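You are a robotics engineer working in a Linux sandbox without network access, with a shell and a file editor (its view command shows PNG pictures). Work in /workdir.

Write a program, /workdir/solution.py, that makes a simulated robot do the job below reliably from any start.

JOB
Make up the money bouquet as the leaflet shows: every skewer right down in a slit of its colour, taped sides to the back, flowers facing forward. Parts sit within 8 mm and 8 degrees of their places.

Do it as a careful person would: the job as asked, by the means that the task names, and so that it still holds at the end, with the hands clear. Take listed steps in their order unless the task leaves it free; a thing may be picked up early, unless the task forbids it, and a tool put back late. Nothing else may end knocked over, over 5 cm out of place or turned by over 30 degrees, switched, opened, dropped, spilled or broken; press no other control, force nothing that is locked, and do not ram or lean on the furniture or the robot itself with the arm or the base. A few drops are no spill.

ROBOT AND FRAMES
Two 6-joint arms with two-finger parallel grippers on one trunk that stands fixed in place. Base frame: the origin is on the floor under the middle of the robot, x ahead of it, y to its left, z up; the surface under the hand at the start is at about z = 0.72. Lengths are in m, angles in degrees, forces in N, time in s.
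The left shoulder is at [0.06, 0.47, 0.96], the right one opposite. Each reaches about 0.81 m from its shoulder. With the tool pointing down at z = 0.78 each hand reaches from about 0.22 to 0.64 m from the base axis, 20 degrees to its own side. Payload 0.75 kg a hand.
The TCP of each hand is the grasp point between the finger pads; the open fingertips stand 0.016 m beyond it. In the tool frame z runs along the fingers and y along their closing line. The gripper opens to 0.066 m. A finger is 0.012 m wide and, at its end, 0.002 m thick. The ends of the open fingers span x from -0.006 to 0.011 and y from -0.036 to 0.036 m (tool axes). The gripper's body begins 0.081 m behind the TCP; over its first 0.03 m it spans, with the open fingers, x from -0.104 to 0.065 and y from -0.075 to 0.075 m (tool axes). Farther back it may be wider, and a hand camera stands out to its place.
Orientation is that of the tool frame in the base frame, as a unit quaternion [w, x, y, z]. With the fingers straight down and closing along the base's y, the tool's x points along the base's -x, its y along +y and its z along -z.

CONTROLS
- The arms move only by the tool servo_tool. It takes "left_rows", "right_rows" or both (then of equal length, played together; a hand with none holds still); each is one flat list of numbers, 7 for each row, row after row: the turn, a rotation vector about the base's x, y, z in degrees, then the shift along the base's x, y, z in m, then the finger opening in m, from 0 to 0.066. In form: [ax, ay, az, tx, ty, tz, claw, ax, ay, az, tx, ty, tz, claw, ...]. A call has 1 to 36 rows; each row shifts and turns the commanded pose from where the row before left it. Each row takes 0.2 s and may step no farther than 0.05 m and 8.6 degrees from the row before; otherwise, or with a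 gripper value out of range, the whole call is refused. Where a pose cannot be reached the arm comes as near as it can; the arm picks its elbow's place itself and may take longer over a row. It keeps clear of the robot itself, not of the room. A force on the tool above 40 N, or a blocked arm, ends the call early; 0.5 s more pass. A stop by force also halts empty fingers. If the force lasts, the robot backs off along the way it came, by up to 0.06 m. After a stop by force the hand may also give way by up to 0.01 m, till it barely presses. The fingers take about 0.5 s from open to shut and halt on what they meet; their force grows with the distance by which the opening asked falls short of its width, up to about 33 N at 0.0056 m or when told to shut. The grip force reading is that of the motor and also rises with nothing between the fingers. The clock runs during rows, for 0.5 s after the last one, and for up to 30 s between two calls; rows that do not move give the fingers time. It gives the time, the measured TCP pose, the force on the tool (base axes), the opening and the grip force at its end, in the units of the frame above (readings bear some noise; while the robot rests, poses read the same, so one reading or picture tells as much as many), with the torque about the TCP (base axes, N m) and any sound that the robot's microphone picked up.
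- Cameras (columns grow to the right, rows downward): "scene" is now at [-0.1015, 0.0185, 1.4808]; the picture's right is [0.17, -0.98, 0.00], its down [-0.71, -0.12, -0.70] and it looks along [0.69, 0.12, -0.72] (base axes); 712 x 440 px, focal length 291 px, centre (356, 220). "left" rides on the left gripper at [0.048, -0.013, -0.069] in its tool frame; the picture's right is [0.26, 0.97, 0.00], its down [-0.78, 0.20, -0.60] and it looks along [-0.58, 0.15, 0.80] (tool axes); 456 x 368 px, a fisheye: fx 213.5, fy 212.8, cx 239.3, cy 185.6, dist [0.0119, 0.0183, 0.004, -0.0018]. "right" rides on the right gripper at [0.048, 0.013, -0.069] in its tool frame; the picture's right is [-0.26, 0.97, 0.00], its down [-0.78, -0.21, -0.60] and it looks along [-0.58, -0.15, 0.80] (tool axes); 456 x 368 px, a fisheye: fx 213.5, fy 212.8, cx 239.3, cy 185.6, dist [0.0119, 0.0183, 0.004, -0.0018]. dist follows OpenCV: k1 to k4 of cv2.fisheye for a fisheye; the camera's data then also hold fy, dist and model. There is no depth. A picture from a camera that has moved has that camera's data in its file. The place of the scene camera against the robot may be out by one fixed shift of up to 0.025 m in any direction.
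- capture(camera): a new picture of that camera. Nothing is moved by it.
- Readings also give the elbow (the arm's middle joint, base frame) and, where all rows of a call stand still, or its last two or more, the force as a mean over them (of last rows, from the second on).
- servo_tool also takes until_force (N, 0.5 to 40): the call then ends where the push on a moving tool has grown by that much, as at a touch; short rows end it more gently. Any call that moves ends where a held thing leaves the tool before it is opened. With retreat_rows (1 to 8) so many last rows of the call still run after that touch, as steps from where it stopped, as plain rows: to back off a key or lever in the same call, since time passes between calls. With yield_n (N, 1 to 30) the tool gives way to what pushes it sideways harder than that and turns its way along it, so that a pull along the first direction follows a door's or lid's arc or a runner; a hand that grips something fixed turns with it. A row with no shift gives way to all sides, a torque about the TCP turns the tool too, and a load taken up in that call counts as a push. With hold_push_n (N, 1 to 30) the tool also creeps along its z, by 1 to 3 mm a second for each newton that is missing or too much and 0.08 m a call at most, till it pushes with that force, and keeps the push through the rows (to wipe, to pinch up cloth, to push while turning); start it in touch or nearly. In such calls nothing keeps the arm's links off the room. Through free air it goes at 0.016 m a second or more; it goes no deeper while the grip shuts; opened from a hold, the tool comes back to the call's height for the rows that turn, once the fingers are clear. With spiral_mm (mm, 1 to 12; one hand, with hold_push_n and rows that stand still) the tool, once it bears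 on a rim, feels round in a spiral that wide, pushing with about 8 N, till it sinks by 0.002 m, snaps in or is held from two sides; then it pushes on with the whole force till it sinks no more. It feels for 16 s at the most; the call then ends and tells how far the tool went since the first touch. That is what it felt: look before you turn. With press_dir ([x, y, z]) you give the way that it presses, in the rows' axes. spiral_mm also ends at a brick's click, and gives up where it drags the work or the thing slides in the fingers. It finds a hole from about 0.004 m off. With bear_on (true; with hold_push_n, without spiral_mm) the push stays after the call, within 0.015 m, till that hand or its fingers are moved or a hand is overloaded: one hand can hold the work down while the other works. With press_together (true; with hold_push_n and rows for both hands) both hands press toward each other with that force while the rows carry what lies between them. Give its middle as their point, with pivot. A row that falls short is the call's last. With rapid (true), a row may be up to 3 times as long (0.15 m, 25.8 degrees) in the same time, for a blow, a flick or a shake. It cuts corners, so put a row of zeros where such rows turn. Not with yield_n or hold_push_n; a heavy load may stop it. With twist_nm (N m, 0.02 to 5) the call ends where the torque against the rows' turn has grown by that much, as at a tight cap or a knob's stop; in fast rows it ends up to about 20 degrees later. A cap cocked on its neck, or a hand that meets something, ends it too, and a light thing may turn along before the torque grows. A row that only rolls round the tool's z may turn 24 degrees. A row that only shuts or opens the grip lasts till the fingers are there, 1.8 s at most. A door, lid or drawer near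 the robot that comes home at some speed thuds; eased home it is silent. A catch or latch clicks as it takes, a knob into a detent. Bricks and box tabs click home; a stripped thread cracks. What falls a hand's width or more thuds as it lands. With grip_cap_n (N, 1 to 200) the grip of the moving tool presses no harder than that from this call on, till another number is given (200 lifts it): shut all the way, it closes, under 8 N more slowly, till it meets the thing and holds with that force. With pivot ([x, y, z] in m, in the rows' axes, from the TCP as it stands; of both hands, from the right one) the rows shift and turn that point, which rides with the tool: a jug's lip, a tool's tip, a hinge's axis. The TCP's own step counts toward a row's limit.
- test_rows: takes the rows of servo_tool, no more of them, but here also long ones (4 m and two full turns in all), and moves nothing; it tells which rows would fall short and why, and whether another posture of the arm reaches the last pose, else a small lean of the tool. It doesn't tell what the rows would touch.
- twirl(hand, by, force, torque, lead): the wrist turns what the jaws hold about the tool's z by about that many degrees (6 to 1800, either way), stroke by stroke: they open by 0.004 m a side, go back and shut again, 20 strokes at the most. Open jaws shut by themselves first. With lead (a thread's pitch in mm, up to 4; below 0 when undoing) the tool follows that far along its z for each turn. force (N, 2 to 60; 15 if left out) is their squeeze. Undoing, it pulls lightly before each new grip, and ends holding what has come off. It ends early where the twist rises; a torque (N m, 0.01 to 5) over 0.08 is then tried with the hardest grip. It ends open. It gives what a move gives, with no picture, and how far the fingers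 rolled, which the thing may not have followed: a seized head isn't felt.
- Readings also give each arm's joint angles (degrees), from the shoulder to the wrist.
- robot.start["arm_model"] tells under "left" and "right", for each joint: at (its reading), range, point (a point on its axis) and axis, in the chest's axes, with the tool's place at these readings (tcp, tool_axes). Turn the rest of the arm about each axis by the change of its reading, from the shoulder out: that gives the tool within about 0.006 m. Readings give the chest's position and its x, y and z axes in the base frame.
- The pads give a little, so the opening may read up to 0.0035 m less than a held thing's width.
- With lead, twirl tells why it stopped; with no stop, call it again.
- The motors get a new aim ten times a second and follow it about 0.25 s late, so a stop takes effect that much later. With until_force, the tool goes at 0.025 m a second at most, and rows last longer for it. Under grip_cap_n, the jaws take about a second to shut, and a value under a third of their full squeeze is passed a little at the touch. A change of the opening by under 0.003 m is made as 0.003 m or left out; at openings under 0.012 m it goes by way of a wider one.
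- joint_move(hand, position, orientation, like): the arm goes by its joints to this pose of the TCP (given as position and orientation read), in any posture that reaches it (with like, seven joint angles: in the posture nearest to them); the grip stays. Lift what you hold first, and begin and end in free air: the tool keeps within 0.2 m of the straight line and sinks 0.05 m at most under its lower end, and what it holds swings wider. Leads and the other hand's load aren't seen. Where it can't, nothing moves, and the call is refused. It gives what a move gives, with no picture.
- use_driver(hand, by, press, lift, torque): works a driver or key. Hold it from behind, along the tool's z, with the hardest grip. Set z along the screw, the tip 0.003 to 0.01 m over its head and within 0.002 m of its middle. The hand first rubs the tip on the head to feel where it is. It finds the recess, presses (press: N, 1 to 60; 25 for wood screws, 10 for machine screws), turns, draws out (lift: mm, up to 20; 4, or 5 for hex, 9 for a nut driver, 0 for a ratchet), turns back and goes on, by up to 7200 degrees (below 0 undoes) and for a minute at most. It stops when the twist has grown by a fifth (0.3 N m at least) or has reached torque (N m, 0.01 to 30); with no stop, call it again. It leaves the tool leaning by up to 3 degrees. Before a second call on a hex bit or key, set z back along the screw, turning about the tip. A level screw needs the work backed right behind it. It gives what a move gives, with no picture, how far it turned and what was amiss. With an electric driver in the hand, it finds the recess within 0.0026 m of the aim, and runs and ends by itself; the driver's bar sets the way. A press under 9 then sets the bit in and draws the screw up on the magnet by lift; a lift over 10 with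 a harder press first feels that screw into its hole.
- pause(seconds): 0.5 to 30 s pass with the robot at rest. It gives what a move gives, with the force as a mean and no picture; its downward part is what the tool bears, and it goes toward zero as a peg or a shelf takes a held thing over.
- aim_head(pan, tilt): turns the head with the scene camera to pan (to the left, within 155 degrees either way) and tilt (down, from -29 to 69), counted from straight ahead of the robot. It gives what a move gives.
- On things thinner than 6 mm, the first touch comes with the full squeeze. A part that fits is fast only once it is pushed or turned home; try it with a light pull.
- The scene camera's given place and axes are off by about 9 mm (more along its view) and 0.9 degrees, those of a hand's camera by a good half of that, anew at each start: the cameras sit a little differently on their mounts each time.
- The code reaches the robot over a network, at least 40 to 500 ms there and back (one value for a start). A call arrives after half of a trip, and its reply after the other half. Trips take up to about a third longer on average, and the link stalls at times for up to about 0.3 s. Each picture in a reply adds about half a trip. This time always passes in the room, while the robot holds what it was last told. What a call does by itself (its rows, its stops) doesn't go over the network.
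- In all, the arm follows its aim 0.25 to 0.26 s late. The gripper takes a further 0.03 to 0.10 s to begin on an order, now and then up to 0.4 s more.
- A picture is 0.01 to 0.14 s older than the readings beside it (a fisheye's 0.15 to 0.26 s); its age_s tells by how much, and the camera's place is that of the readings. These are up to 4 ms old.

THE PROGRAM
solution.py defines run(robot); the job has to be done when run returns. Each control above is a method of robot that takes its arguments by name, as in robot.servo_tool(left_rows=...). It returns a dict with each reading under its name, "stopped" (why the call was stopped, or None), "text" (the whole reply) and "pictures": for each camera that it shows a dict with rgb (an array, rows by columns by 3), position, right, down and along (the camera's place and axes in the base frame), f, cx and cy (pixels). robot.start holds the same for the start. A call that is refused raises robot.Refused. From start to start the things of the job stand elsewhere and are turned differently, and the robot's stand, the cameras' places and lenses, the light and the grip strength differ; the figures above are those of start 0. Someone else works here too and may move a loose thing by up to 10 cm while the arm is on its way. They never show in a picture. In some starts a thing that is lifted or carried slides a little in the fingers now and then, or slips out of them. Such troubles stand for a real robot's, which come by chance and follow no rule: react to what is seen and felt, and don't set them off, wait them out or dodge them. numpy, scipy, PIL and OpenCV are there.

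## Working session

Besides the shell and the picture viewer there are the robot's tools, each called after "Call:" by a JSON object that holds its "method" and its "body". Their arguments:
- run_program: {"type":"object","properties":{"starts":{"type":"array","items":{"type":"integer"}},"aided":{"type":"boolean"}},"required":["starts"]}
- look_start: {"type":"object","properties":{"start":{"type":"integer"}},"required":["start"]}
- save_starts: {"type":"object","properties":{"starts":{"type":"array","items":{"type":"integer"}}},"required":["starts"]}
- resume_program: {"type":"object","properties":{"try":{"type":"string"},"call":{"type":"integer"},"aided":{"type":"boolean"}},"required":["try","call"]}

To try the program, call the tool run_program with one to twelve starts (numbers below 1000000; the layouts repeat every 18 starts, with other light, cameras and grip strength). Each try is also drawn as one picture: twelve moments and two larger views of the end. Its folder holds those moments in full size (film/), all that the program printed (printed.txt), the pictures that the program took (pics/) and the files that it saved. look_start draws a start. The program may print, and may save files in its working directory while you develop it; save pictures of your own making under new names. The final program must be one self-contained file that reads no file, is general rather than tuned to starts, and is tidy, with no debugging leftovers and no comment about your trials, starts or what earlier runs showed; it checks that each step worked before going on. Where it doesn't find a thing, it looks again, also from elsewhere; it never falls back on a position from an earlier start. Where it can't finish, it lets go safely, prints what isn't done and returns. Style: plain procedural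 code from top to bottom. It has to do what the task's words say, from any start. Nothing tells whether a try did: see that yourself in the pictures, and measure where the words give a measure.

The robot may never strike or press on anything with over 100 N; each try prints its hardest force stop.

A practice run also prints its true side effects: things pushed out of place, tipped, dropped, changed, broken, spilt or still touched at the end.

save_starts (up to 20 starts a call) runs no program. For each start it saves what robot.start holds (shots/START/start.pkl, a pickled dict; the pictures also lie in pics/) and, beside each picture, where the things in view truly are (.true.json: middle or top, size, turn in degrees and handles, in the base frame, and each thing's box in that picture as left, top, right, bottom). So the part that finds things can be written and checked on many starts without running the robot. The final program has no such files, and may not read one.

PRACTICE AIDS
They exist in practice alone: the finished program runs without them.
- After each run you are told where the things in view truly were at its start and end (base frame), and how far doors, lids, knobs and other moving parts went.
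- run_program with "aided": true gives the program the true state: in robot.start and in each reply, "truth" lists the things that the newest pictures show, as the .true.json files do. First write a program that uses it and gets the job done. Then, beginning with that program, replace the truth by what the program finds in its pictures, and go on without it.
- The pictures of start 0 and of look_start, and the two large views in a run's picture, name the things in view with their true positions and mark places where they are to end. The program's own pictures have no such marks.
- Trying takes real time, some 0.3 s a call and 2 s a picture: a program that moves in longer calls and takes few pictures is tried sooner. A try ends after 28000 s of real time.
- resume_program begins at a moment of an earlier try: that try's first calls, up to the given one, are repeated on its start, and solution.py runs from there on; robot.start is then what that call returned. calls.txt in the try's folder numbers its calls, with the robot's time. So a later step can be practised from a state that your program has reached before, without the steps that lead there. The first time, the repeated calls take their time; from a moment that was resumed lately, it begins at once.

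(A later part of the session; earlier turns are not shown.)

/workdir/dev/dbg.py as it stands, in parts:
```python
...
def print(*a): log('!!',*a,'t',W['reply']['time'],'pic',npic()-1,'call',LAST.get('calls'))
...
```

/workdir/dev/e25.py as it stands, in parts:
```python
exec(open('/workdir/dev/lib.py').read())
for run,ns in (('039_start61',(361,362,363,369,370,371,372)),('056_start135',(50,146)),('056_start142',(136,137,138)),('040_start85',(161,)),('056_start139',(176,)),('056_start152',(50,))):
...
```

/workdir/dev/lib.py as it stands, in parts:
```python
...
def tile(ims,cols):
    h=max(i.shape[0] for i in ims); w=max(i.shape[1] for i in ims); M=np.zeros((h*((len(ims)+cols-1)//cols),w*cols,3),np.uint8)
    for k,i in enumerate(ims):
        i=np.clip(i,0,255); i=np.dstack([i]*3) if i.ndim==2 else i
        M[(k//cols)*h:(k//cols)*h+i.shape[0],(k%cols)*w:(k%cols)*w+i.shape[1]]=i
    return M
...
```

View /workdir/pics/z.png

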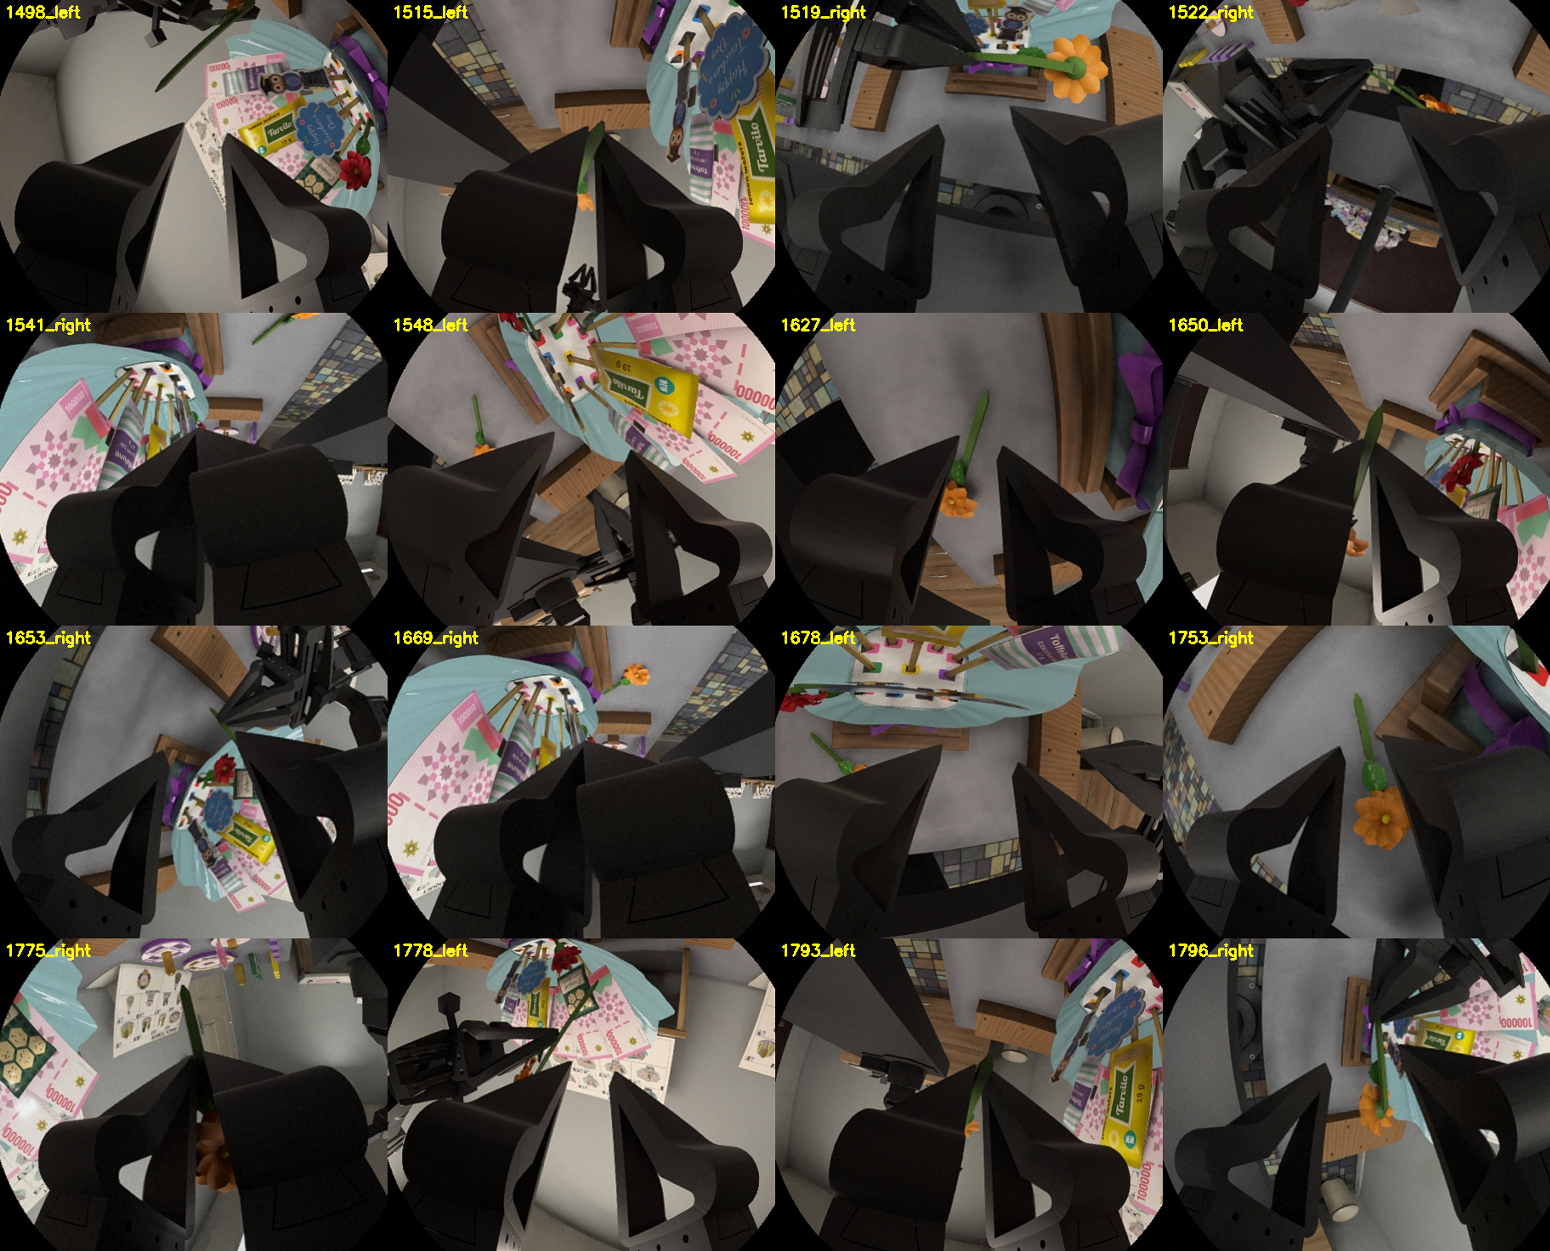

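```bash
cd /workdir && cat src/a_head.py | sed -n 1,140p; grep -n "^def grip" -A22 src/b_move.py; grep -n "^def home_in" -A26 src/b_move.py; grep -n "^KINDS" -B3 -A16 src/*.py; ls dev | tr '\n' ' '
```

```text
"""Make up the money bouquet: every skewer goes, face forward, into the slit of its colour."""
from itertools import combinations, product

import cv2
import numpy as np
from scipy import ndimage
from scipy.optimize import least_squares
from scipy.spatial import cKDTree
from scipy.spatial.distance import cdist
from scipy.spatial.transform import Rotation

HANDS = ('left', 'right')
SIDE = {'left': 1.0, 'right': -1.0}
OTHER = {'left': 'right', 'right': 'left'}
UP = np.array([0.0, 0.0, 1.0])
RANDOM = np.random.default_rng(1)

# Everything that is learnt while the program runs.
W = {}


class Trouble(Exception):
    """A step did not work out."""


# ---------------------------------------------------------------- geometry

def turn(axis, angle):
    """Rotation(s) by angle (radians) about x, y or z (axis 0, 1, 2)."""
    angle = np.asarray(angle, float)
    i, j = (axis + 1) % 3, (axis + 2) % 3
    R = np.zeros(angle.shape + (3, 3))
    R[..., axis, axis] = 1
    R[..., i, i] = R[..., j, j] = np.cos(angle)
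    R[..., j, i] = np.sin(angle)
    R[..., i, j] = -R[..., j, i]
    return R


def spin(axis, degrees):
    return turn(axis, np.radians(degrees))


def frame(R=np.eye(3), p=(0, 0, 0)):
    T = np.eye(4)
    T[:3, :3], T[:3, 3] = R, p
    return T


def inverse(T):
    return frame(T[:3, :3].T, -T[:3, :3].T @ T[:3, 3])


def apply(T, points):
    return np.asarray(points, float) @ T[:3, :3].T + T[:3, 3]


def shifted(T, step):
    return frame(T[:3, :3], T[:3, 3] + step)


def nudge(x):
    """The frame of a small motion: rotation vector, then shift."""
    return frame(cv2.Rodrigues(np.array(x[:3], float))[0], x[3:6])


def rotvec(R):
    return Rotation.from_matrix(R).as_rotvec()


def gap(A, B):
    """The small motion, in A's axes, that takes frame A to frame B."""
    D = inverse(A) @ B
    return np.r_[rotvec(D[:3, :3]), D[:3, 3]]


def unit(v):
    v = np.asarray(v, float)
    return v / (np.linalg.norm(v, axis=-1, keepdims=True) + 1e-12)


def norm(v):
    return np.linalg.norm(v, axis=-1)


# ---------------------------------------------------------------- arms

UPPER_ARM, FOREARM, HAND_LENGTH = np.array([0.06, 0, 0.3]), 0.3, 0.1996
JOINT_LOW = np.radians([-170, -98, 20, -168, -100, -168])
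JOINT_HIGH = np.radians([170, 68, 170, 168, 120, 168])
LEAST_BEND = np.radians(12)
LEVEL = np.array([[0, 0, 1.0], [0, 1, 0], [-1, 0, 0]])


def shoulder(hand):
    return np.array([0.06, 0.47 * SIDE[hand], 0.96])


def links(hand, q):
    """Tool rotation, TCP, wrist, elbow and the crook of the upper arm, for one or many postures."""
    q, s = np.asarray(q), SIDE[hand]
    upper = turn(2, -s * q[..., 0]) @ turn(1, q[..., 1])
    fore = upper @ turn(1, q[..., 2] - np.pi / 2)
    palm = fore @ turn(0, -s * q[..., 3]) @ turn(1, q[..., 4]) @ turn(0, -s * q[..., 5])
    elbow = shoulder(hand) + upper @ UPPER_ARM
    wrist = elbow + FOREARM * fore[..., 0]
    return palm @ LEVEL, wrist + HAND_LENGTH * palm[..., 0], wrist, elbow, elbow - UPPER_ARM[0] * upper[..., 0]


def forward(hand, q):
    return frame(*links(hand, q)[:2])


def solve(hand, T, bend):
    """The posture with the wrist bent this way (1 or -1) that gives a tool pose; None beyond the arm's length."""
    s, upper = SIDE[hand], norm(UPPER_ARM)
    palm = T[:3, :3] @ LEVEL.T
    w = T[:3, 3] - HAND_LENGTH * palm[:, 0] - shoulder(hand)
    d = norm(w)
    if not 0.05 < d < upper + FOREARM - 1e-4:
        return None
    heading, rise = np.arctan2(w[1], w[0]), np.arctan2(w[2], np.hypot(w[0], w[1]))
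    a = np.arccos((upper ** 2 + d * d - FOREARM ** 2) / (2 * upper * d))
    b = np.arccos((FOREARM ** 2 + d * d - upper ** 2) / (2 * FOREARM * d))
    q2 = np.pi / 2 - rise - a - np.arctan2(UPPER_ARM[0], UPPER_ARM[2])
    M = (turn(2, heading) @ turn(1, b - rise)).T @ palm
    return np.array([-s * heading, q2, b - rise + np.pi / 2 - q2, -s * np.arctan2(bend * M[1, 0], -bend * M[2, 0]),
                     bend * np.arccos(np.clip(M[0, 0], -1, 1)), -s * np.arctan2(bend * M[0, 1], bend * M[0, 2])])


def in_range(hand, q, slack=0):
    """Whether postures lie well within the joints' ranges, with the wrist not straight."""
    motor = q - W['offset'][hand]
    return np.all((motor > JOINT_LOW - slack) & (motor < JOINT_HIGH + slack), -1) & (abs(motor[..., 4]) > LEAST_BEND - slack)


def posture(hand, T, bend, slack=0):
    """The posture for a tool pose, or None if the arm cannot take it."""
    q = solve(hand, T, bend)
    return q if q is not None and in_range(hand, q, slack) and (q[4] - W['offset'][hand][4]) * bend > 0 else None
162:def grip(hand, opening, **options):
163-    """Set the fingers; gives the opening that they come to."""
164-    play(hand, [], opening, rest=3, **options)
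165-    return W['reply'][hand + '_opening']
166-
167-
168-def sight_lengths(pic, tools, claws):
169-    """For each pixel of a picture, how far the view is clear of the fingers of both hands."""
170-    lengths = np.full(pic['image'].shape[:2], 2, np.float32)
171-    balls = {hand: hand_balls(hand, claws[hand])[:42] for hand in HANDS}
172-    balls = np.vstack([np.c_[apply(tools[hand], balls[hand][:, :3]), balls[hand][:, 3]] for hand in HANDS])
173-    centres, far = project(pic, balls[:, :3]), norm(balls[:, :3] - pic['camera'][:3, 3])
174-    for i in np.argsort(-far):
175-        radius = round(1.15 * pic['f'] * balls[i, 3] / far[i])
176-        cv2.circle(lengths, (round(centres[i, 0]), round(centres[i, 1])), radius, far[i] - balls[i, 3], -1)
177-    return lengths
178-
179-
180-def unhidden(pic, points):
181-    """Which points are not behind any fingers in a picture."""
182-    return sample(pic['clear'], project(pic, points)) > norm(points - pic['camera'][:3, 3])
183-
184-
140:def home_in(hand, T, heading, distances, point=(0, 0, 0), within=0.001):
141-    """Bring a point of the tool to its place in pose T by way of stops at these distances before it; gives the miss.
142-
143-    The joints' friction stays the same as long as they keep going one way, so each step can correct the last.
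144-    """
145-    for stop in (*distances, 0, 0, 0, 0):
146-        miss = apply(T, point) - stop * heading - apply(tool(hand), point)
147-        along = miss @ heading
148-        if not stop and norm(miss - along * heading) < within and along < 1.5 * within:
149-            break
150-        creep(hand, 0.8 * (miss - along * heading) + 0.9 * max(along, 0.3 * along) * heading, point,
151-              rotvec(T[:3, :3] @ tool(hand)[:3, :3].T) * (0.7 if stop > 0.003 else 0))
152-    note_trim(hand)
153-    return apply(tool(hand), point) - apply(T, point)
154-
155-
156-def note_trim(hand):
157-    """Take the command as the right one for where the arm now stands free."""
158-    error = W['command'][hand] - command_for(hand, joints(hand), W['way'][hand])
159-    W['trim'][hand] = np.clip(W['trim'][hand] + error, -0.02, 0.02)
160-
161-
162-def grip(hand, opening, **options):
163-    """Set the fingers; gives the opening that they come to."""
164-    play(hand, [], opening, rest=3, **options)
165-    return W['reply'][hand + '_opening']
166-
src/d_room.py-4-
src/d_room.py-5-# A part's frame has its origin at the skewer's point, z up the skewer and x towards the taped side.
src/d_room.py-6-# Each kind: its slit's colour, then length, start of the body, the body's width and its thickness.
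src/d_room.py:7:KINDS = {'note': ('pink', 0.246, 0.094, 0.065, 0.004), 'wafers': ('yellow', 0.189, 0.09, 0.05, 0.015),
src/d_room.py-8-         'crackers': ('green', 0.167, 0.09, 0.05, 0.015), 'sweet': ('purple', 0.185, 0.09, 0.036, 0.015),
src/d_room.py-9-         'owl': ('black', 0.145, 0.06, 0.031, 0.004), 'greeting': ('blue', 0.132, 0.074, 0.058, 0.004),
src/d_room.py-10-         'red daisy': ('red', 0.12, 0.08, 0.04, 0.016), 'orange daisy': ('orange', 0.12, 0.08, 0.04, 0.016)}
src/d_room.py-11-PACKETS = ('wafers', 'crackers', 'sweet')
src/d_room.py-12-STICK_HALF = np.array([0.0012, 0.003])
src/d_room.py-13-SLIT_DEPTH, RACK_DEPTH = 0.033, 0.029
src/d_room.py-14-TABLE_DROP, RACK_DROP = 0.078, 0.044
src/d_room.py-15-DECK_CORNER = np.array([0.17, 1, 0.83])
src/d_room.py-16-WRAP_RIM = np.array([(160, 0, 204), (152, 41, 194), (143, 83, 179), (138, 138, 174), (129, 168, 168), (105, 182, 137),
src/d_room.py-17-                     (81, 196, 107), (66, 208, 92), (50, 192, 79), (22, 167, 56), (0, 161, 50), (-19, 147, 46),
src/d_room.py-18-                     (-34, 125, 37), (-47, 82, 20), (-57, 50, 16), (-59, 0, 12)]) / 1000
src/d_room.py-19-
src/d_room.py-20-
src/d_room.py-21-def wrap_points():
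src/d_room.py-22-    """The wrap's paper, which runs from the plate's edge out to its rim."""
src/d_room.py-23-    rim = np.array([np.interp(np.linspace(0, 15, 91), range(16), column) for column in WRAP_RIM.T]).T
bad.py cal.pkl cal2.pkl cals.py cam.py cases_036_start30.pkl cases_036_start35.pkl d1.py d10.py d11.py d12.py d2.py d3.py d4.py d5.py d6.py d7.py d8.py d9.py dbg.py dlib.py dp.py dv.py e1.py e10.py e11.py e12.py e13.py e14.py e15.py e16.py e17.py e18.py e19.py e2.py e20.py e21.py e22.py e23.py e24.py e25.py e3.py e4.py e5.py e6.py e7.py e8.py e9.py ed.py finds.py hit.py keep.sh kin.py lg.sh lib.py lv.py mk.sh mont.py mv.py p0.pkl p1.pkl p2.pkl plate.npy pv.py rim.npy s1.py s2.py s3.py s4.py s5.py s6.py slib.py st.py state.py static.py stops.py sum.py sv.py sv2.py t1.py t10.py t11.py t2.py t3.py t4.py t5.py t6.py t7.py t8.py t9.py tipstat.py tl.py tr.py u1.py u10.py u11.py u12.py u2.py u3.py u4.py u5.py u6.py u7.py u8.py u9.py v1.py v2.py v2b.py v3.py v4.py v5.py v6.py v7.py v8.py v9.py views.pkl w1.py w10.py w11.py w12.py w13.py w14.py w2.py w3.py w4.py w5.py w6.py w7.py w8.py w9.py x1.py x2.py x3.py x4.py x5.py x6.py x7.py x8.py x9.py xlib.py y1.py y2.py y3.py y4.py y5.py y6.py y7.py z1.py zoom.py 
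```

```bash
cd /workdir && sed -n 1,20p src/e_route.py; sed -n 64,260p src/e_route.py
```

```text
# ---------------------------------------------------------------- choosing grasps

POKE_GAP, TIGHTEST = 0.003, 2
FINGER_END = np.array([0.0035, 0, 0.016])


def stick_grasps(kind):
    """Ways to pinch a skewer's edges. Each has the tool's pose in the part's frame and the opening to come with."""
    found, own_body = [], obstacles(part_boxes(kind, np.eye(4))[1:])
    for count, height in enumerate(np.arange(KINDS[kind][2] - 0.012, 0.015, -0.0025)):
        for heading, pitch, roll in product((0, 180), range(-60, 61, 5), (0, 180)):
            front = heading == roll == 0 and 15 <= pitch <= 50 and height > 0.04 and (count < 10 or count % 2)
            G = frame(aimed(heading, pitch, roll), (0, 0, height)) @ frame(p=(0, 0, -0.008))
            if (front or pitch % 20 == count % 4 == 0) and hand_clearance('left', [G], own_body, 0.006) > 0.002:
                found.append({'G': G, 'claw': 0.022, 'style': 'front' if front else 'edge', 'height': height})
    return found


    return found


def pokes(kind):
    """Ways to lay the nearly shut fingers across the top of a thick body, POKE_GAP above it."""
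    found, length, body = [], KINDS[kind][1], obstacles(part_boxes(kind, np.eye(4)))
    for heading, pitch, roll in product(range(-40, 41, 20), (20, 35, 50), (0, 180)):
        G = frame(aimed(heading, pitch, roll), (0.002, 0, length + 0.03)) @ frame(p=-FINGER_END)
        for _ in range(4):
            G = shifted(G, UP * (POKE_GAP - hand_clearance('left', [G], body, 0.004)))
        found.append({'G': G, 'claw': 0.004, 'style': 'poke', 'height': length, 'cost': abs(heading) / 100 + abs(pitch - 35) / 100})
    return found


def squared_up(part, grasp):
    """A part's pose once a grasp has closed on it."""
    return pose_of(part) @ grasp.get('skew', np.eye(4))


def approach(grasp, T):
    """The direction in which the tool comes to pose T."""
    return {'tips': -UP, 'rim': -UP, 'poke': -T[:3, :3] @ grasp['G'][2, :3]}.get(grasp['style'], T[:3, 2])


def backed(T, by):
    return T @ frame(p=(0, 0, -by))


def raised(T, by):
    return T @ frame(p=(0, 0, by))


def strain(hand, q):
    """How awkward a posture is: near the end of a joint's range, stretched, or with a nearly straight wrist."""
    motor = q - W['offset'][hand]
    slack = np.r_[motor - JOINT_LOW, JOINT_HIGH - motor, abs(motor[4]) - LEAST_BEND]
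    return np.maximum(0.2 - slack, 0).sum() * 3 + max(0.8 - q[2], 0)


def manage(hand, poses, scene, claw, least, slack=0):
    """The arm's best way through some tool poses: a cost and the first posture, or None."""
    ways = []
    for bend in (1, -1):
        path = []
        for T in poses:
            path.append(posture(hand, T, bend, slack))
            if path[-1] is None:
                break
        if path[-1] is not None and abs(np.diff(path, axis=0)).max(initial=0) < 1:
            room = clearance(hand, path, scene, claw).min()
            if room > least:
                swing = 0.4 * effort(hand, path[0]) + 0.15 * (bend * joints(hand)[4] < 0) if held(hand) else 0
                ways.append((max(strain(hand, q) for q in path) + 0.002 / (room - least + 0.002) + swing, path[0]))
    return min(ways, key=first, default=None)


def first(entry):
    return entry[0]


def slit_frame(slit):
    _, x, y, back, left = SLITS[slit]
    return W['plate'] @ frame(spin(1, back) @ spin(0, -left), (x / 1000, y / 1000, 0))


def before_slit(slit):
    """Where a part waits before it goes to its slit."""
    return shifted(raised(slit_frame(slit), 0.03), W['plate'][:3, 0] * -0.02)


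def by_body(grasp):
    return grasp['style'] in ('face', 'rim')


def loose(grasp):
    """The opening at which the fingers just let go."""
    return grasp['claw'] - 0.013 if by_body(grasp) else 0.014


# A skewer that is held near its point finds its slit far more surely than one held by the body.
STYLE_COST = {'front': 0, 'edge': 0.6, 'tips': 3, 'face': 3, 'rim': 6}


def way_in(slit, hand, grasp, scene):
    """Cost, waiting posture and the depth to which this grasp can put the part into the slit; or None."""
    S, G, claw, real = slit_frame(slit), grasp['G'], loose(grasp), grasp.get('real')
    room, slack = (0.001, 0.02) if real else (0.004, 0)
    for depth in (0.035, 0.031, 0.027, 0.023, 0.02, 0.017)[:6 if real else 5]:
        low = raised(S, -depth) @ G
        if hand_clearance(hand, [low, backed(low, 0.012), backed(low, 0.025)], scene, claw) > room:
            way = manage(hand, [before_slit(slit) @ G, S @ G, low, backed(low, 0.05)], scene, claw - 0.008, room - 0.003, slack)
            if way or not real:
                return way and (way[0] + 35 * (0.035 - depth) + 5 * grasp['height'] + STYLE_COST[grasp['style']], way[1], depth)
    return None


def run_up(grasp):
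    return 0.015 if grasp.get('tight') else 0.028


def first_move(part, grasp):
    """The move once a part is taken: down its own slit, out of the rack along the skewer, else straight up."""
    if part['slit'] is not None:
        return part['pose'][:3, 2] * (part['sunk'] - SLIT_DEPTH - 0.002)
    return part['pose'][:3, 2] * (part['sunk'] + 0.018) if part['sunk'] else UP * (run_up(grasp) + 0.002)


def room_beside(kind, pose, scene):
    """How far a lying part is from what stands round it."""
    balls = part_balls(kind, shifted(pose, UP * 0.01))
    return (distance(balls[:, :3], scene) - balls[:, 3]).min()


def way_to(part, hand, grasp, scene):
    """Cost and first posture of coming up to a standing or lying part by a grasp; or None."""
    from_above, least = grasp['style'] in ('tips', 'rim'), -0.001 if grasp.get('tight') else 0.001
    pose = squared_up(part, grasp)
    T = pose @ grasp['G']
    poses = [shifted(T, -by * approach(grasp, T)) for by in ((1.25 * run_up(grasp), 0.007) if from_above else (0.055, 0.022, 0))]
    if solve(hand, T, 1) is None or hand_clearance(hand, poses[1:], scene, grasp['claw']) < least:
        return None
    way = manage(hand, poses + [shifted(T, first_move(part, grasp))], scene, grasp['claw'], least)
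    if not way or not from_above:
        return way
    # Only the fingertips may come right down, and the part needs room to be turned square.
    palm = hand_balls(hand, grasp['claw'])[18:]
    room, beside = (distance(apply(T, palm[:, :3]), scene) - palm[:, 3]).min(), room_beside(part['kind'], pose, scene)
    if room < least or beside < min(room_beside(part['kind'], part['pose'], scene) - 0.0005, 0.002):
        return None
    return way[0] + 200 * (max(0.005 - room, 0) + max(0.005 - beside, 0)), way[1]


def mistrust(part, grasp):
    """The extra cost of a grasp that is like ones that have been tried on this part before."""
    return 0.5 * sum(norm(gap(grasp['G'], tried['G']) * np.repeat([0.04, 1], 3)) < 0.02 for tried in part['tried'])


def ways_to(part, tight=0):
    """Cost, hand and grasp of the ways to take a part, best first."""
    kind, scene, ways = part['kind'], surroundings(without=part, tight=tight), []
    if part['sunk']:
        more = pokes(kind) if part['slit'] is not None and KINDS[kind][4] > 0.01 else []
    else:
        heading = 180 if part['pose'][2, 0] > 0 else 0
        more = tip_grasps(kind, heading, tight) + (rim_grasps(kind, heading) if tight and 'daisy' in kind else [])
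    for hand, grasp in product(HANDS, W['grasps'][kind] + more):
        way = way_to(part, hand, grasp, scene)
        if way:
            ways.append((way[0] + mistrust(part, grasp) + grasp.get('cost', 0), hand, grasp))
    if len(ways) > (0 if tight else 3) or tight == TIGHTEST or part['sunk']:
        return sorted(ways, key=first)
    return ways_to(part, tight + 1)


def hands_apart(giver, gives, takes):
    """The least gap between the hands while one grasp gives way to another."""
    a, b = hand_balls(giver, gives['claw']), hand_balls(OTHER[giver], takes['claw'])
    return min((cdist(apply(backed(gives['G'], out), a[:, :3]), apply(backed(takes['G'], come), b[:, :3])) - a[:, 3:] - b[:, 3]).min()
               for out, come in ((0, 0), (0, 0.03), (0, 0.06), (0.03, 0), (0.06, 0)))


def meeting(part, giver, gives, takes, tries=250):
    """A place over the table to pass a part on: a cost, the part's pose, the giver's and the taker's posture."""
    taker, scene, best = OTHER[giver], surroundings(without=part), None
    balls, middle = part_balls(part['kind'], np.eye(4)), frame(p=(0, 0, -KINDS[part['kind']][1] / 2))
    for attempt in range(tries):
        if best and attempt % 2:
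            H = best[1] @ nudge(RANDOM.normal(size=6) * np.repeat([0.15, 0.015], 3))
        else:
            hand, G = (giver, gives['G']) if attempt % 4 else (taker, takes['G'])
            R = aimed(-SIDE[hand] * RANDOM.uniform(0, 90), RANDOM.uniform(-10, 80), RANDOM.uniform(-180, 180)) @ G[:3, :3].T
            H = frame(R, RANDOM.uniform((0.27, -0.15, 0.87), (0.5, 0.15, 1.08))) @ middle
        give, take = H @ gives['G'], H @ takes['G']
        a = manage(giver, [give, backed(give, 0.06)], scene, gives['claw'], 0.02)
        b = a and manage(taker, [backed(take, 0.06), take], scene, takes['claw'], 0.02)
        if not b or (distance(apply(H, balls[:, :3]), scene) - balls[:, 3]).min() < 0.025:
            continue
        centre = apply(inverse(W['plate']) @ H, -middle[:3, 3])
        cost = a[0] + b[0] + 3 * max(centre[2] - 0.1, 0) + 5 * max(-0.13 - centre[0], 0) + 0.2 * (1 - H[2, 2])
        if centre[0] > -0.175 and (best is None or cost < best[0]):
            arms = [arm_balls(hand, q, 0.04) for hand, q in ((giver, a[1]), (taker, posture(taker, take, np.sign(b[1][4]))))]
            gaps = cdist(arms[0][0][0], arms[1][0][0]) - arms[0][1][:, None] - arms[1][1]
            if min(gaps[:10].min(), gaps[:, :10].min()) > 0.03:
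                best = cost, H, a[1], b[1]
    return best


# A route is a cost and a chain of grasps: the hands take turns, and the last grasp puts the part into its slit.
PASS_COST = 0.8


def straight_in(slit, hand, grasp, scene):
    """The route, if any, on which a hand keeps its grasp."""
    way = way_in(slit, hand, grasp, scene)
    return [(way[0], [grasp])] if way else []
```

```bash
cd /workdir && cat > solution.py <<'E'
import numpy as np, pickle
def show(tag, r):
    print(tag, 'time', r['time'], 'stopped', r['stopped'], 'sound', r.get('sound'))
    for h in ('left','right'):
        print('  ',h, r[h+'_position'], r[h+'_orientation'], r[h+'_opening'], r[h+'_gripper_force'], r[h+'_force'])
    for t in r.get('truth') or []:
        if 'orange' in str(t.get('name','')) and 'dais' in str(t.get('name','')): print('  ', t)
def look(robot, tag):
    for c in ('left','right','scene'):
        r=robot.capture(camera=c)
        if c=='left' or c=='scene': show(tag+' '+c, r)
def run(robot):
    show('start', robot.start)
    look(robot,'before')
    soft = robot.start['right_opening']>0.03
    r=robot.servo_tool(right_rows=[0,0,0,0,0,0,0]*3, grip_cap_n=15 if soft else 200); show('shut',r)
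    r=robot.servo_tool(right_rows=[0,0,0,0,0,0,0]*3); show('shut2',r)
    look(robot,'held by both')
    r=robot.servo_tool(left_rows=[0,0,0,0,0,0,0.022]*3); show('left open',r); print(r['text'][-300:])
    look(robot,'left open')
    r=robot.pause(seconds=5); show('pause',r); print(r['text'][-300:])
    look(robot,'later')
E
```

```text
(no output)
```

Call:
{"method": "resume_program", "body": {"try": "059_start211", "call": 1187, "aided": true}}

```text
start 211: the program crashed; ended at 2780 s after 1 calls; force stops 0; side effects: mb orange is still touched; picture: runs/060_start211/film.png
truly, at the start (base frame, m): banknote on a skewer middle [0.292, 0.255, 0.849], turned -90.0 degrees; banknote on a skewer middle [0.352, 0.3, 0.849], turned -90.0 degrees; banknote on a skewer middle [0.412, 0.255, 0.849], turned -90.0 degrees; banknote on a skewer middle [0.472, 0.3, 0.849], turned -90.0 degrees; banknote on a skewer middle [0.532, 0.255, 0.849], turned -90.0 degrees; yellow wafers on a skewer middle [0.527, -0.205, 0.82], turned -90.0 degrees; green crackers on a skewer middle [0.488, -0.28, 0.809], turned -90.0 degrees; purple sweet on a skewer middle [0.447, -0.205, 0.818], turned -90.0 degrees; blue greeting on a skewer middle [0.415, -0.28, 0.792], turned -90.0 degrees; black owl on a skewer middle [0.374, -0.205, 0.798], turned -90.0 degrees; red silk daisy middle [0.293, -0.092, 0.728], turned -179.0 degrees; orange silk daisy middle [0.365, -0.302, 0.751], turned 116.0 degrees; wrapped foot with marked slits middle [0.485, 0.02, 0.868], turned -90.0 degrees; pink thank-you topper middle [0.376, 0.456, 0.78], turned -90.0 degrees; bouquet leaflet middle [0.736, 0.02, 1.069], turned -90.0 degrees; purple sweet carton middle [0.27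, 0.46, 0.755], turned -90.0 degrees
truly, at the end (base frame, m): banknote on a skewer middle [0.492, 0.018, 0.885], turned -90.0 degrees; banknote on a skewer middle [0.484, 0.065, 0.881], turned -87.0 degrees; banknote on a skewer middle [0.484, -0.027, 0.881], turned -93.0 degrees; banknote on a skewer middle [0.475, 0.108, 0.872], turned -83.0 degrees; banknote on a skewer middle [0.475, -0.069, 0.872], turned -97.0 degrees; yellow wafers on a skewer middle [0.431, 0.018, 0.859], turned -90.0 degrees; green crackers on a skewer middle [0.431, 0.076, 0.843], turned -90.0 degrees; purple sweet on a skewer middle [0.431, -0.039, 0.852], turned -90.0 degrees; blue greeting on a skewer middle [0.403, 0.036, 0.828], turned -92.0 degrees; black owl on a skewer middle [0.402, -0.008, 0.833], turned -86.0 degrees; red silk daisy middle [0.403, 0.074, 0.816], turned -101.0 degrees; orange silk daisy middle [0.311, 0.0, 0.895], turned 22.0 degrees; wrapped foot with marked slits middle [0.486, 0.02, 0.868], turned -90.0 degrees; bouquet leaflet middle [0.736, 0.02, 1.069], turned -90.0 degrees
start time 2778.8 stopped None sound None
   left [0.3125, 0.0209, 0.8992] [-0.227, -0.616, 0.691, -0.304] 0.0052 32.9 [-0.3, -1.1, 0.9]
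   right [0.2856, -0.0351, 0.9157] [-0.381, 0.918, 0.089, -0.064] 0.038 0.2 [-1.4, -2.5, 1.0]
   {'name': 'orange silk daisy', 'centre': [0.311, 0.0, 0.895], 'size': [0.04, 0.016, 0.12], 'yaw': 22.0, 'tilt': 47, 'foot_top_z': [0.84, 0.95]}
Traceback (most recent call last):
  File "solution.py", line 14, in run
    look(robot,'before')
    ~~~~^^^^^^^^^^^^^^^^
  File "solution.py", line 11, in look
    if c=='left' or c=='scene': show(tag+' '+c, r)
                                ~~~~^^^^^^^^^^^^^^
  File "solution.py", line 3, in show
    print(tag, 'time', r['time'], 'stopped', r['stopped'], 'sound', r.get('sound'))
                       ~^^^^^^^^
KeyError: 'time'
```

```bash
cd /workdir && cat > solution.py <<'E'
import numpy as np
def show(tag, r):
    print(tag, 'time', r.get('time'), 'stopped', r.get('stopped'))
    for h in ('left','right'):
        if h+'_position' in r: print('  ',h, r[h+'_position'], r[h+'_orientation'], r.get(h+'_opening'), r.get(h+'_gripper_force'), r.get(h+'_force'))
    for t in r.get('truth') or []:
        if 'orange silk' in str(t.get('name','')): print('  ', t['centre'], t['yaw'], t.get('tilt'))
def look(robot, tag):
    for c in ('left','right','scene'):
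        r=robot.capture(camera=c)
        if c=='left': show(tag+' '+c, r)
def run(robot):
    show('start', robot.start)
    look(robot,'before')
    r=robot.servo_tool(right_rows=[0,0,0,0,0,0,0]*3, grip_cap_n=15); show('shut',r)
    r=robot.servo_tool(right_rows=[0,0,0,0,0,0,0]*3); show('shut2',r)
    look(robot,'held by both')
    r=robot.servo_tool(left_rows=[0,0,0,0,0,0,0.022]*3, grip_cap_n=200); show('left open',r); print(r['text'][-200:])
    look(robot,'left open')
    r=robot.pause(seconds=5); show('pause',r); print(r['text'][-200:])
    look(robot,'later')
E
grep -n "^def play" -A28 src/b_move.py
```

```text
37:def play(hand, commands, claw=None, rest=1, **options):
38-    """Run through joint commands as rows; False if the robot stopped or fell short."""
39-    claw = W['claw'][hand] if claw is None else claw
40-    poses = [forward(hand, q) for q in [W['command'][hand]] + list(commands)]
41-    rows = [[*np.degrees(rotvec(B[:3, :3] @ A[:3, :3].T)), *(B[:3, 3] - A[:3, 3]), claw] for A, B in zip(poses, poses[1:])]
42-    rows += [[0, 0, 0, 0, 0, 0, claw]] * rest
43-    W['claw'][hand] = claw
44-    for first in range(0, len(rows), 36):
45-        flat = [float(value) for row in rows[first:first + 36] for value in row]
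46-        reply = W['robot'].servo_tool(**{hand + '_rows': flat}, **options)
47-        take_reply(reply)
48-        if reply['stopped'] or any('out of reach' in key for key in reply):
49-            W['command'][hand] = W['motors'][hand]
50-            by_joints(hand, joints(hand))
51-            if 'left the tool' in (reply['stopped'] or '') and held(hand):
52-                lose(held(hand))
53-            return False
54-    if len(commands):
55-        W['command'][hand] = commands[-1]
56-    return True
57-
58-
59-def by_joints(hand, q):
60-    """Go by the joints to a nearby posture. Unlike rows, this passes a straight wrist and sets the command afresh."""
61-    W['trim'][hand], W['way'][hand] = np.zeros(6), np.zeros(6)
62-    command = command_for(hand, q, 0)
63-    T = forward(hand, command)
64-    try:
65-        take_reply(W['robot'].joint_move(hand=hand, position=T[:3, 3].tolist(),
```

Call:
{"method": "resume_program", "body": {"try": "059_start211", "call": 1187, "aided": true}}

```text
start 211: the program ran to its end; ended at 2797 s after 16 calls; force stops 0; side effects: none; picture: runs/061_start211/film.png
truly, at the start (base frame, m): banknote on a skewer middle [0.292, 0.255, 0.849], turned -90.0 degrees; banknote on a skewer middle [0.352, 0.3, 0.849], turned -90.0 degrees; banknote on a skewer middle [0.412, 0.255, 0.849], turned -90.0 degrees; banknote on a skewer middle [0.472, 0.3, 0.849], turned -90.0 degrees; banknote on a skewer middle [0.532, 0.255, 0.849], turned -90.0 degrees; yellow wafers on a skewer middle [0.527, -0.205, 0.82], turned -90.0 degrees; green crackers on a skewer middle [0.488, -0.28, 0.809], turned -90.0 degrees; purple sweet on a skewer middle [0.447, -0.205, 0.818], turned -90.0 degrees; blue greeting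 on a skewer middle [0.415, -0.28, 0.792], turned -90.0 degrees; black owl on a skewer middle [0.374, -0.205, 0.798], turned -90.0 degrees; red silk daisy middle [0.293, -0.092, 0.728], turned -179.0 degrees; orange silk daisy middle [0.365, -0.302, 0.751], turned 116.0 degrees; wrapped foot with marked slits middle [0.485, 0.02, 0.868], turned -90.0 degrees; pink thank-you topper middle [0.376, 0.456, 0.78], turned -90.0 degrees; bouquet leaflet middle [0.736, 0.02, 1.069], turned -90.0 degrees; purple sweet carton middle [0.27, 0.46, 0.755], turned -90.0 degrees
truly, at the end (base frame, m): banknote on a skewer middle [0.492, 0.018, 0.885], turned -90.0 degrees; banknote on a skewer middle [0.484, 0.065, 0.881], turned -87.0 degrees; banknote on a skewer middle [0.484, -0.027, 0.881], turned -93.0 degrees; banknote on a skewer middle [0.475, 0.108, 0.872], turned -83.0 degrees; banknote on a skewer middle [0.475, -0.069, 0.872], turned -97.0 degrees; yellow wafers on a skewer middle [0.431, 0.018, 0.859], turned -90.0 degrees; green crackers on a skewer middle [0.431, 0.076, 0.843], turned -90.0 degrees; purple sweet on a skewer middle [0.431, -0.039, 0.852], turned -90.0 degrees; blue greeting on a skewer middle [0.403, 0.036, 0.828], turned -92.0 degrees; black owl on a skewer middle [0.402, -0.008, 0.833], turned -86.0 degrees; red silk daisy middle [0.403, 0.074, 0.816], turned -101.0 degrees; orange silk daisy middle [0.269, 0.018, 0.728], turned 85.0 degrees; wrapped foot with marked slits middle [0.486, 0.02, 0.868], turned -90.0 degrees; bouquet leaflet middle [0.736, 0.02, 1.069], turned -90.0 degrees
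start time 2778.8 stopped None
   left [0.3125, 0.0209, 0.8992] [-0.227, -0.616, 0.691, -0.304] 0.0052 32.9 [-0.3, -1.1, 0.9]
   right [0.2856, -0.0351, 0.9157] [-0.381, 0.918, 0.089, -0.064] 0.038 0.2 [-1.4, -2.5, 1.0]
   [0.311, 0.0, 0.895] 22.0 47
before left time None stopped None
   [0.311, 0.0, 0.895] 22.0 47
shut time 2783.0 stopped None
   left [0.3126, 0.0213, 0.899] [-0.228, -0.615, 0.691, -0.304] 0.0052 33.5 [-0.5, 1.1, 1.9]
   right [0.2865, -0.0339, 0.9159] [-0.382, 0.918, 0.09, -0.063] 0.022 12.4 [-0.7, -2.7, -0.1]
   [0.311, 0.0, 0.894] 22.0 47
shut2 time 2784.5 stopped None
   left [0.3126, 0.0213, 0.899] [-0.228, -0.615, 0.691, -0.304] 0.0052 32.9 [0.9, 0.7, 1.4]
   right [0.2865, -0.0339, 0.9158] [-0.382, 0.918, 0.09, -0.063] 0.022 12.7 [-0.9, -2.3, 0.7]
   [0.311, 0.0, 0.894] 22.0 47
held by both left time None stopped None
   [0.311, 0.0, 0.894] 22.0 47
left open time 2787.3 stopped stopped in row 1 (right hand): the held thing left the tool; the commanded pose is now the measured one
   left [0.3141, 0.0213, 0.8993] [-0.226, -0.617, 0.689, -0.306] 0.0222 0.0 [-0.2, -0.4, 2.0]
   right [0.2866, -0.0343, 0.9154] [-0.38, 0.919, 0.086, -0.064] 0.0084 0.1 [-2.7, -2.2, -0.1]
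   [0.269, 0.018, 0.728] 85.0 90
xes: [[1.0, 0.0, 0.0], [0.0, 1.0, 0.0], [0.0, 0.0, 1.0]]
head pan, tilt: [0.0, 48.1]
heard: thud
stopped in row 1 (right hand): the held thing left the tool; the commanded pose is now the measured one
left open left time None stopped None
   [0.269, 0.018, 0.728] 85.0 90
pause time 2794.9 stopped None
   left [0.3141, 0.0212, 0.8994] [-0.226, -0.617, 0.689, -0.306] 0.0222 0.1 [-0.9, 0.8, 0.5]
   right [0.2865, -0.0341, 0.9156] [-0.381, 0.918, 0.087, -0.064] 0.0 25.7 [-0.2, 0.3, -1.2]
   [0.269, 0.018, 0.728] 85.0 90
, 106.2, -120.8, -43.6, -3.1]
right_elbow: [0.1601, -0.357, 1.2258]
chest position: [-0.0001, -0.0001, 0.96]
chest axes: [[1.0, 0.0, 0.0], [0.0, 1.0, 0.0], [0.0, 0.0, 1.0]]
head pan, tilt: [0.0, 48.1]
later left time None stopped None
   [0.269, 0.018, 0.728] 85.0 90
```

```bash
cd /workdir && cp solution.py dev/probe_drop.py && cat src/*.py > solution.py && cmp solution.py bak/solution_059.py && echo restored; ls runs/061_start211/pics | grep png; python3 - <<'E'
exec(open('/workdir/dev/lib.py').read())
fs=sorted(glob.glob('/workdir/runs/061_start211/pics/*.png'))
fs=[f for f in fs if 'scene' not in f][-8:-4]
ims=[]
for f in fs:
    im=np.array(Image.open(f).convert('RGB')); im=(255*(im/255.)**0.65).astype(np.uint8)
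    cv2.putText(im,f.split('/')[-1][:-4],(5,20),0,0.6,(255,255,0),2); ims.append(im)
show(tile(ims,2),1.7)
E
```

```text
restored
1260_left.png
1261_right.png
1262_scene.png
1265_left.png
1266_right.png
1267_scene.png
1269_left.png
1270_right.png
1271_scene.png
1273_left.png
1274_right.png
1275_scene.png
```

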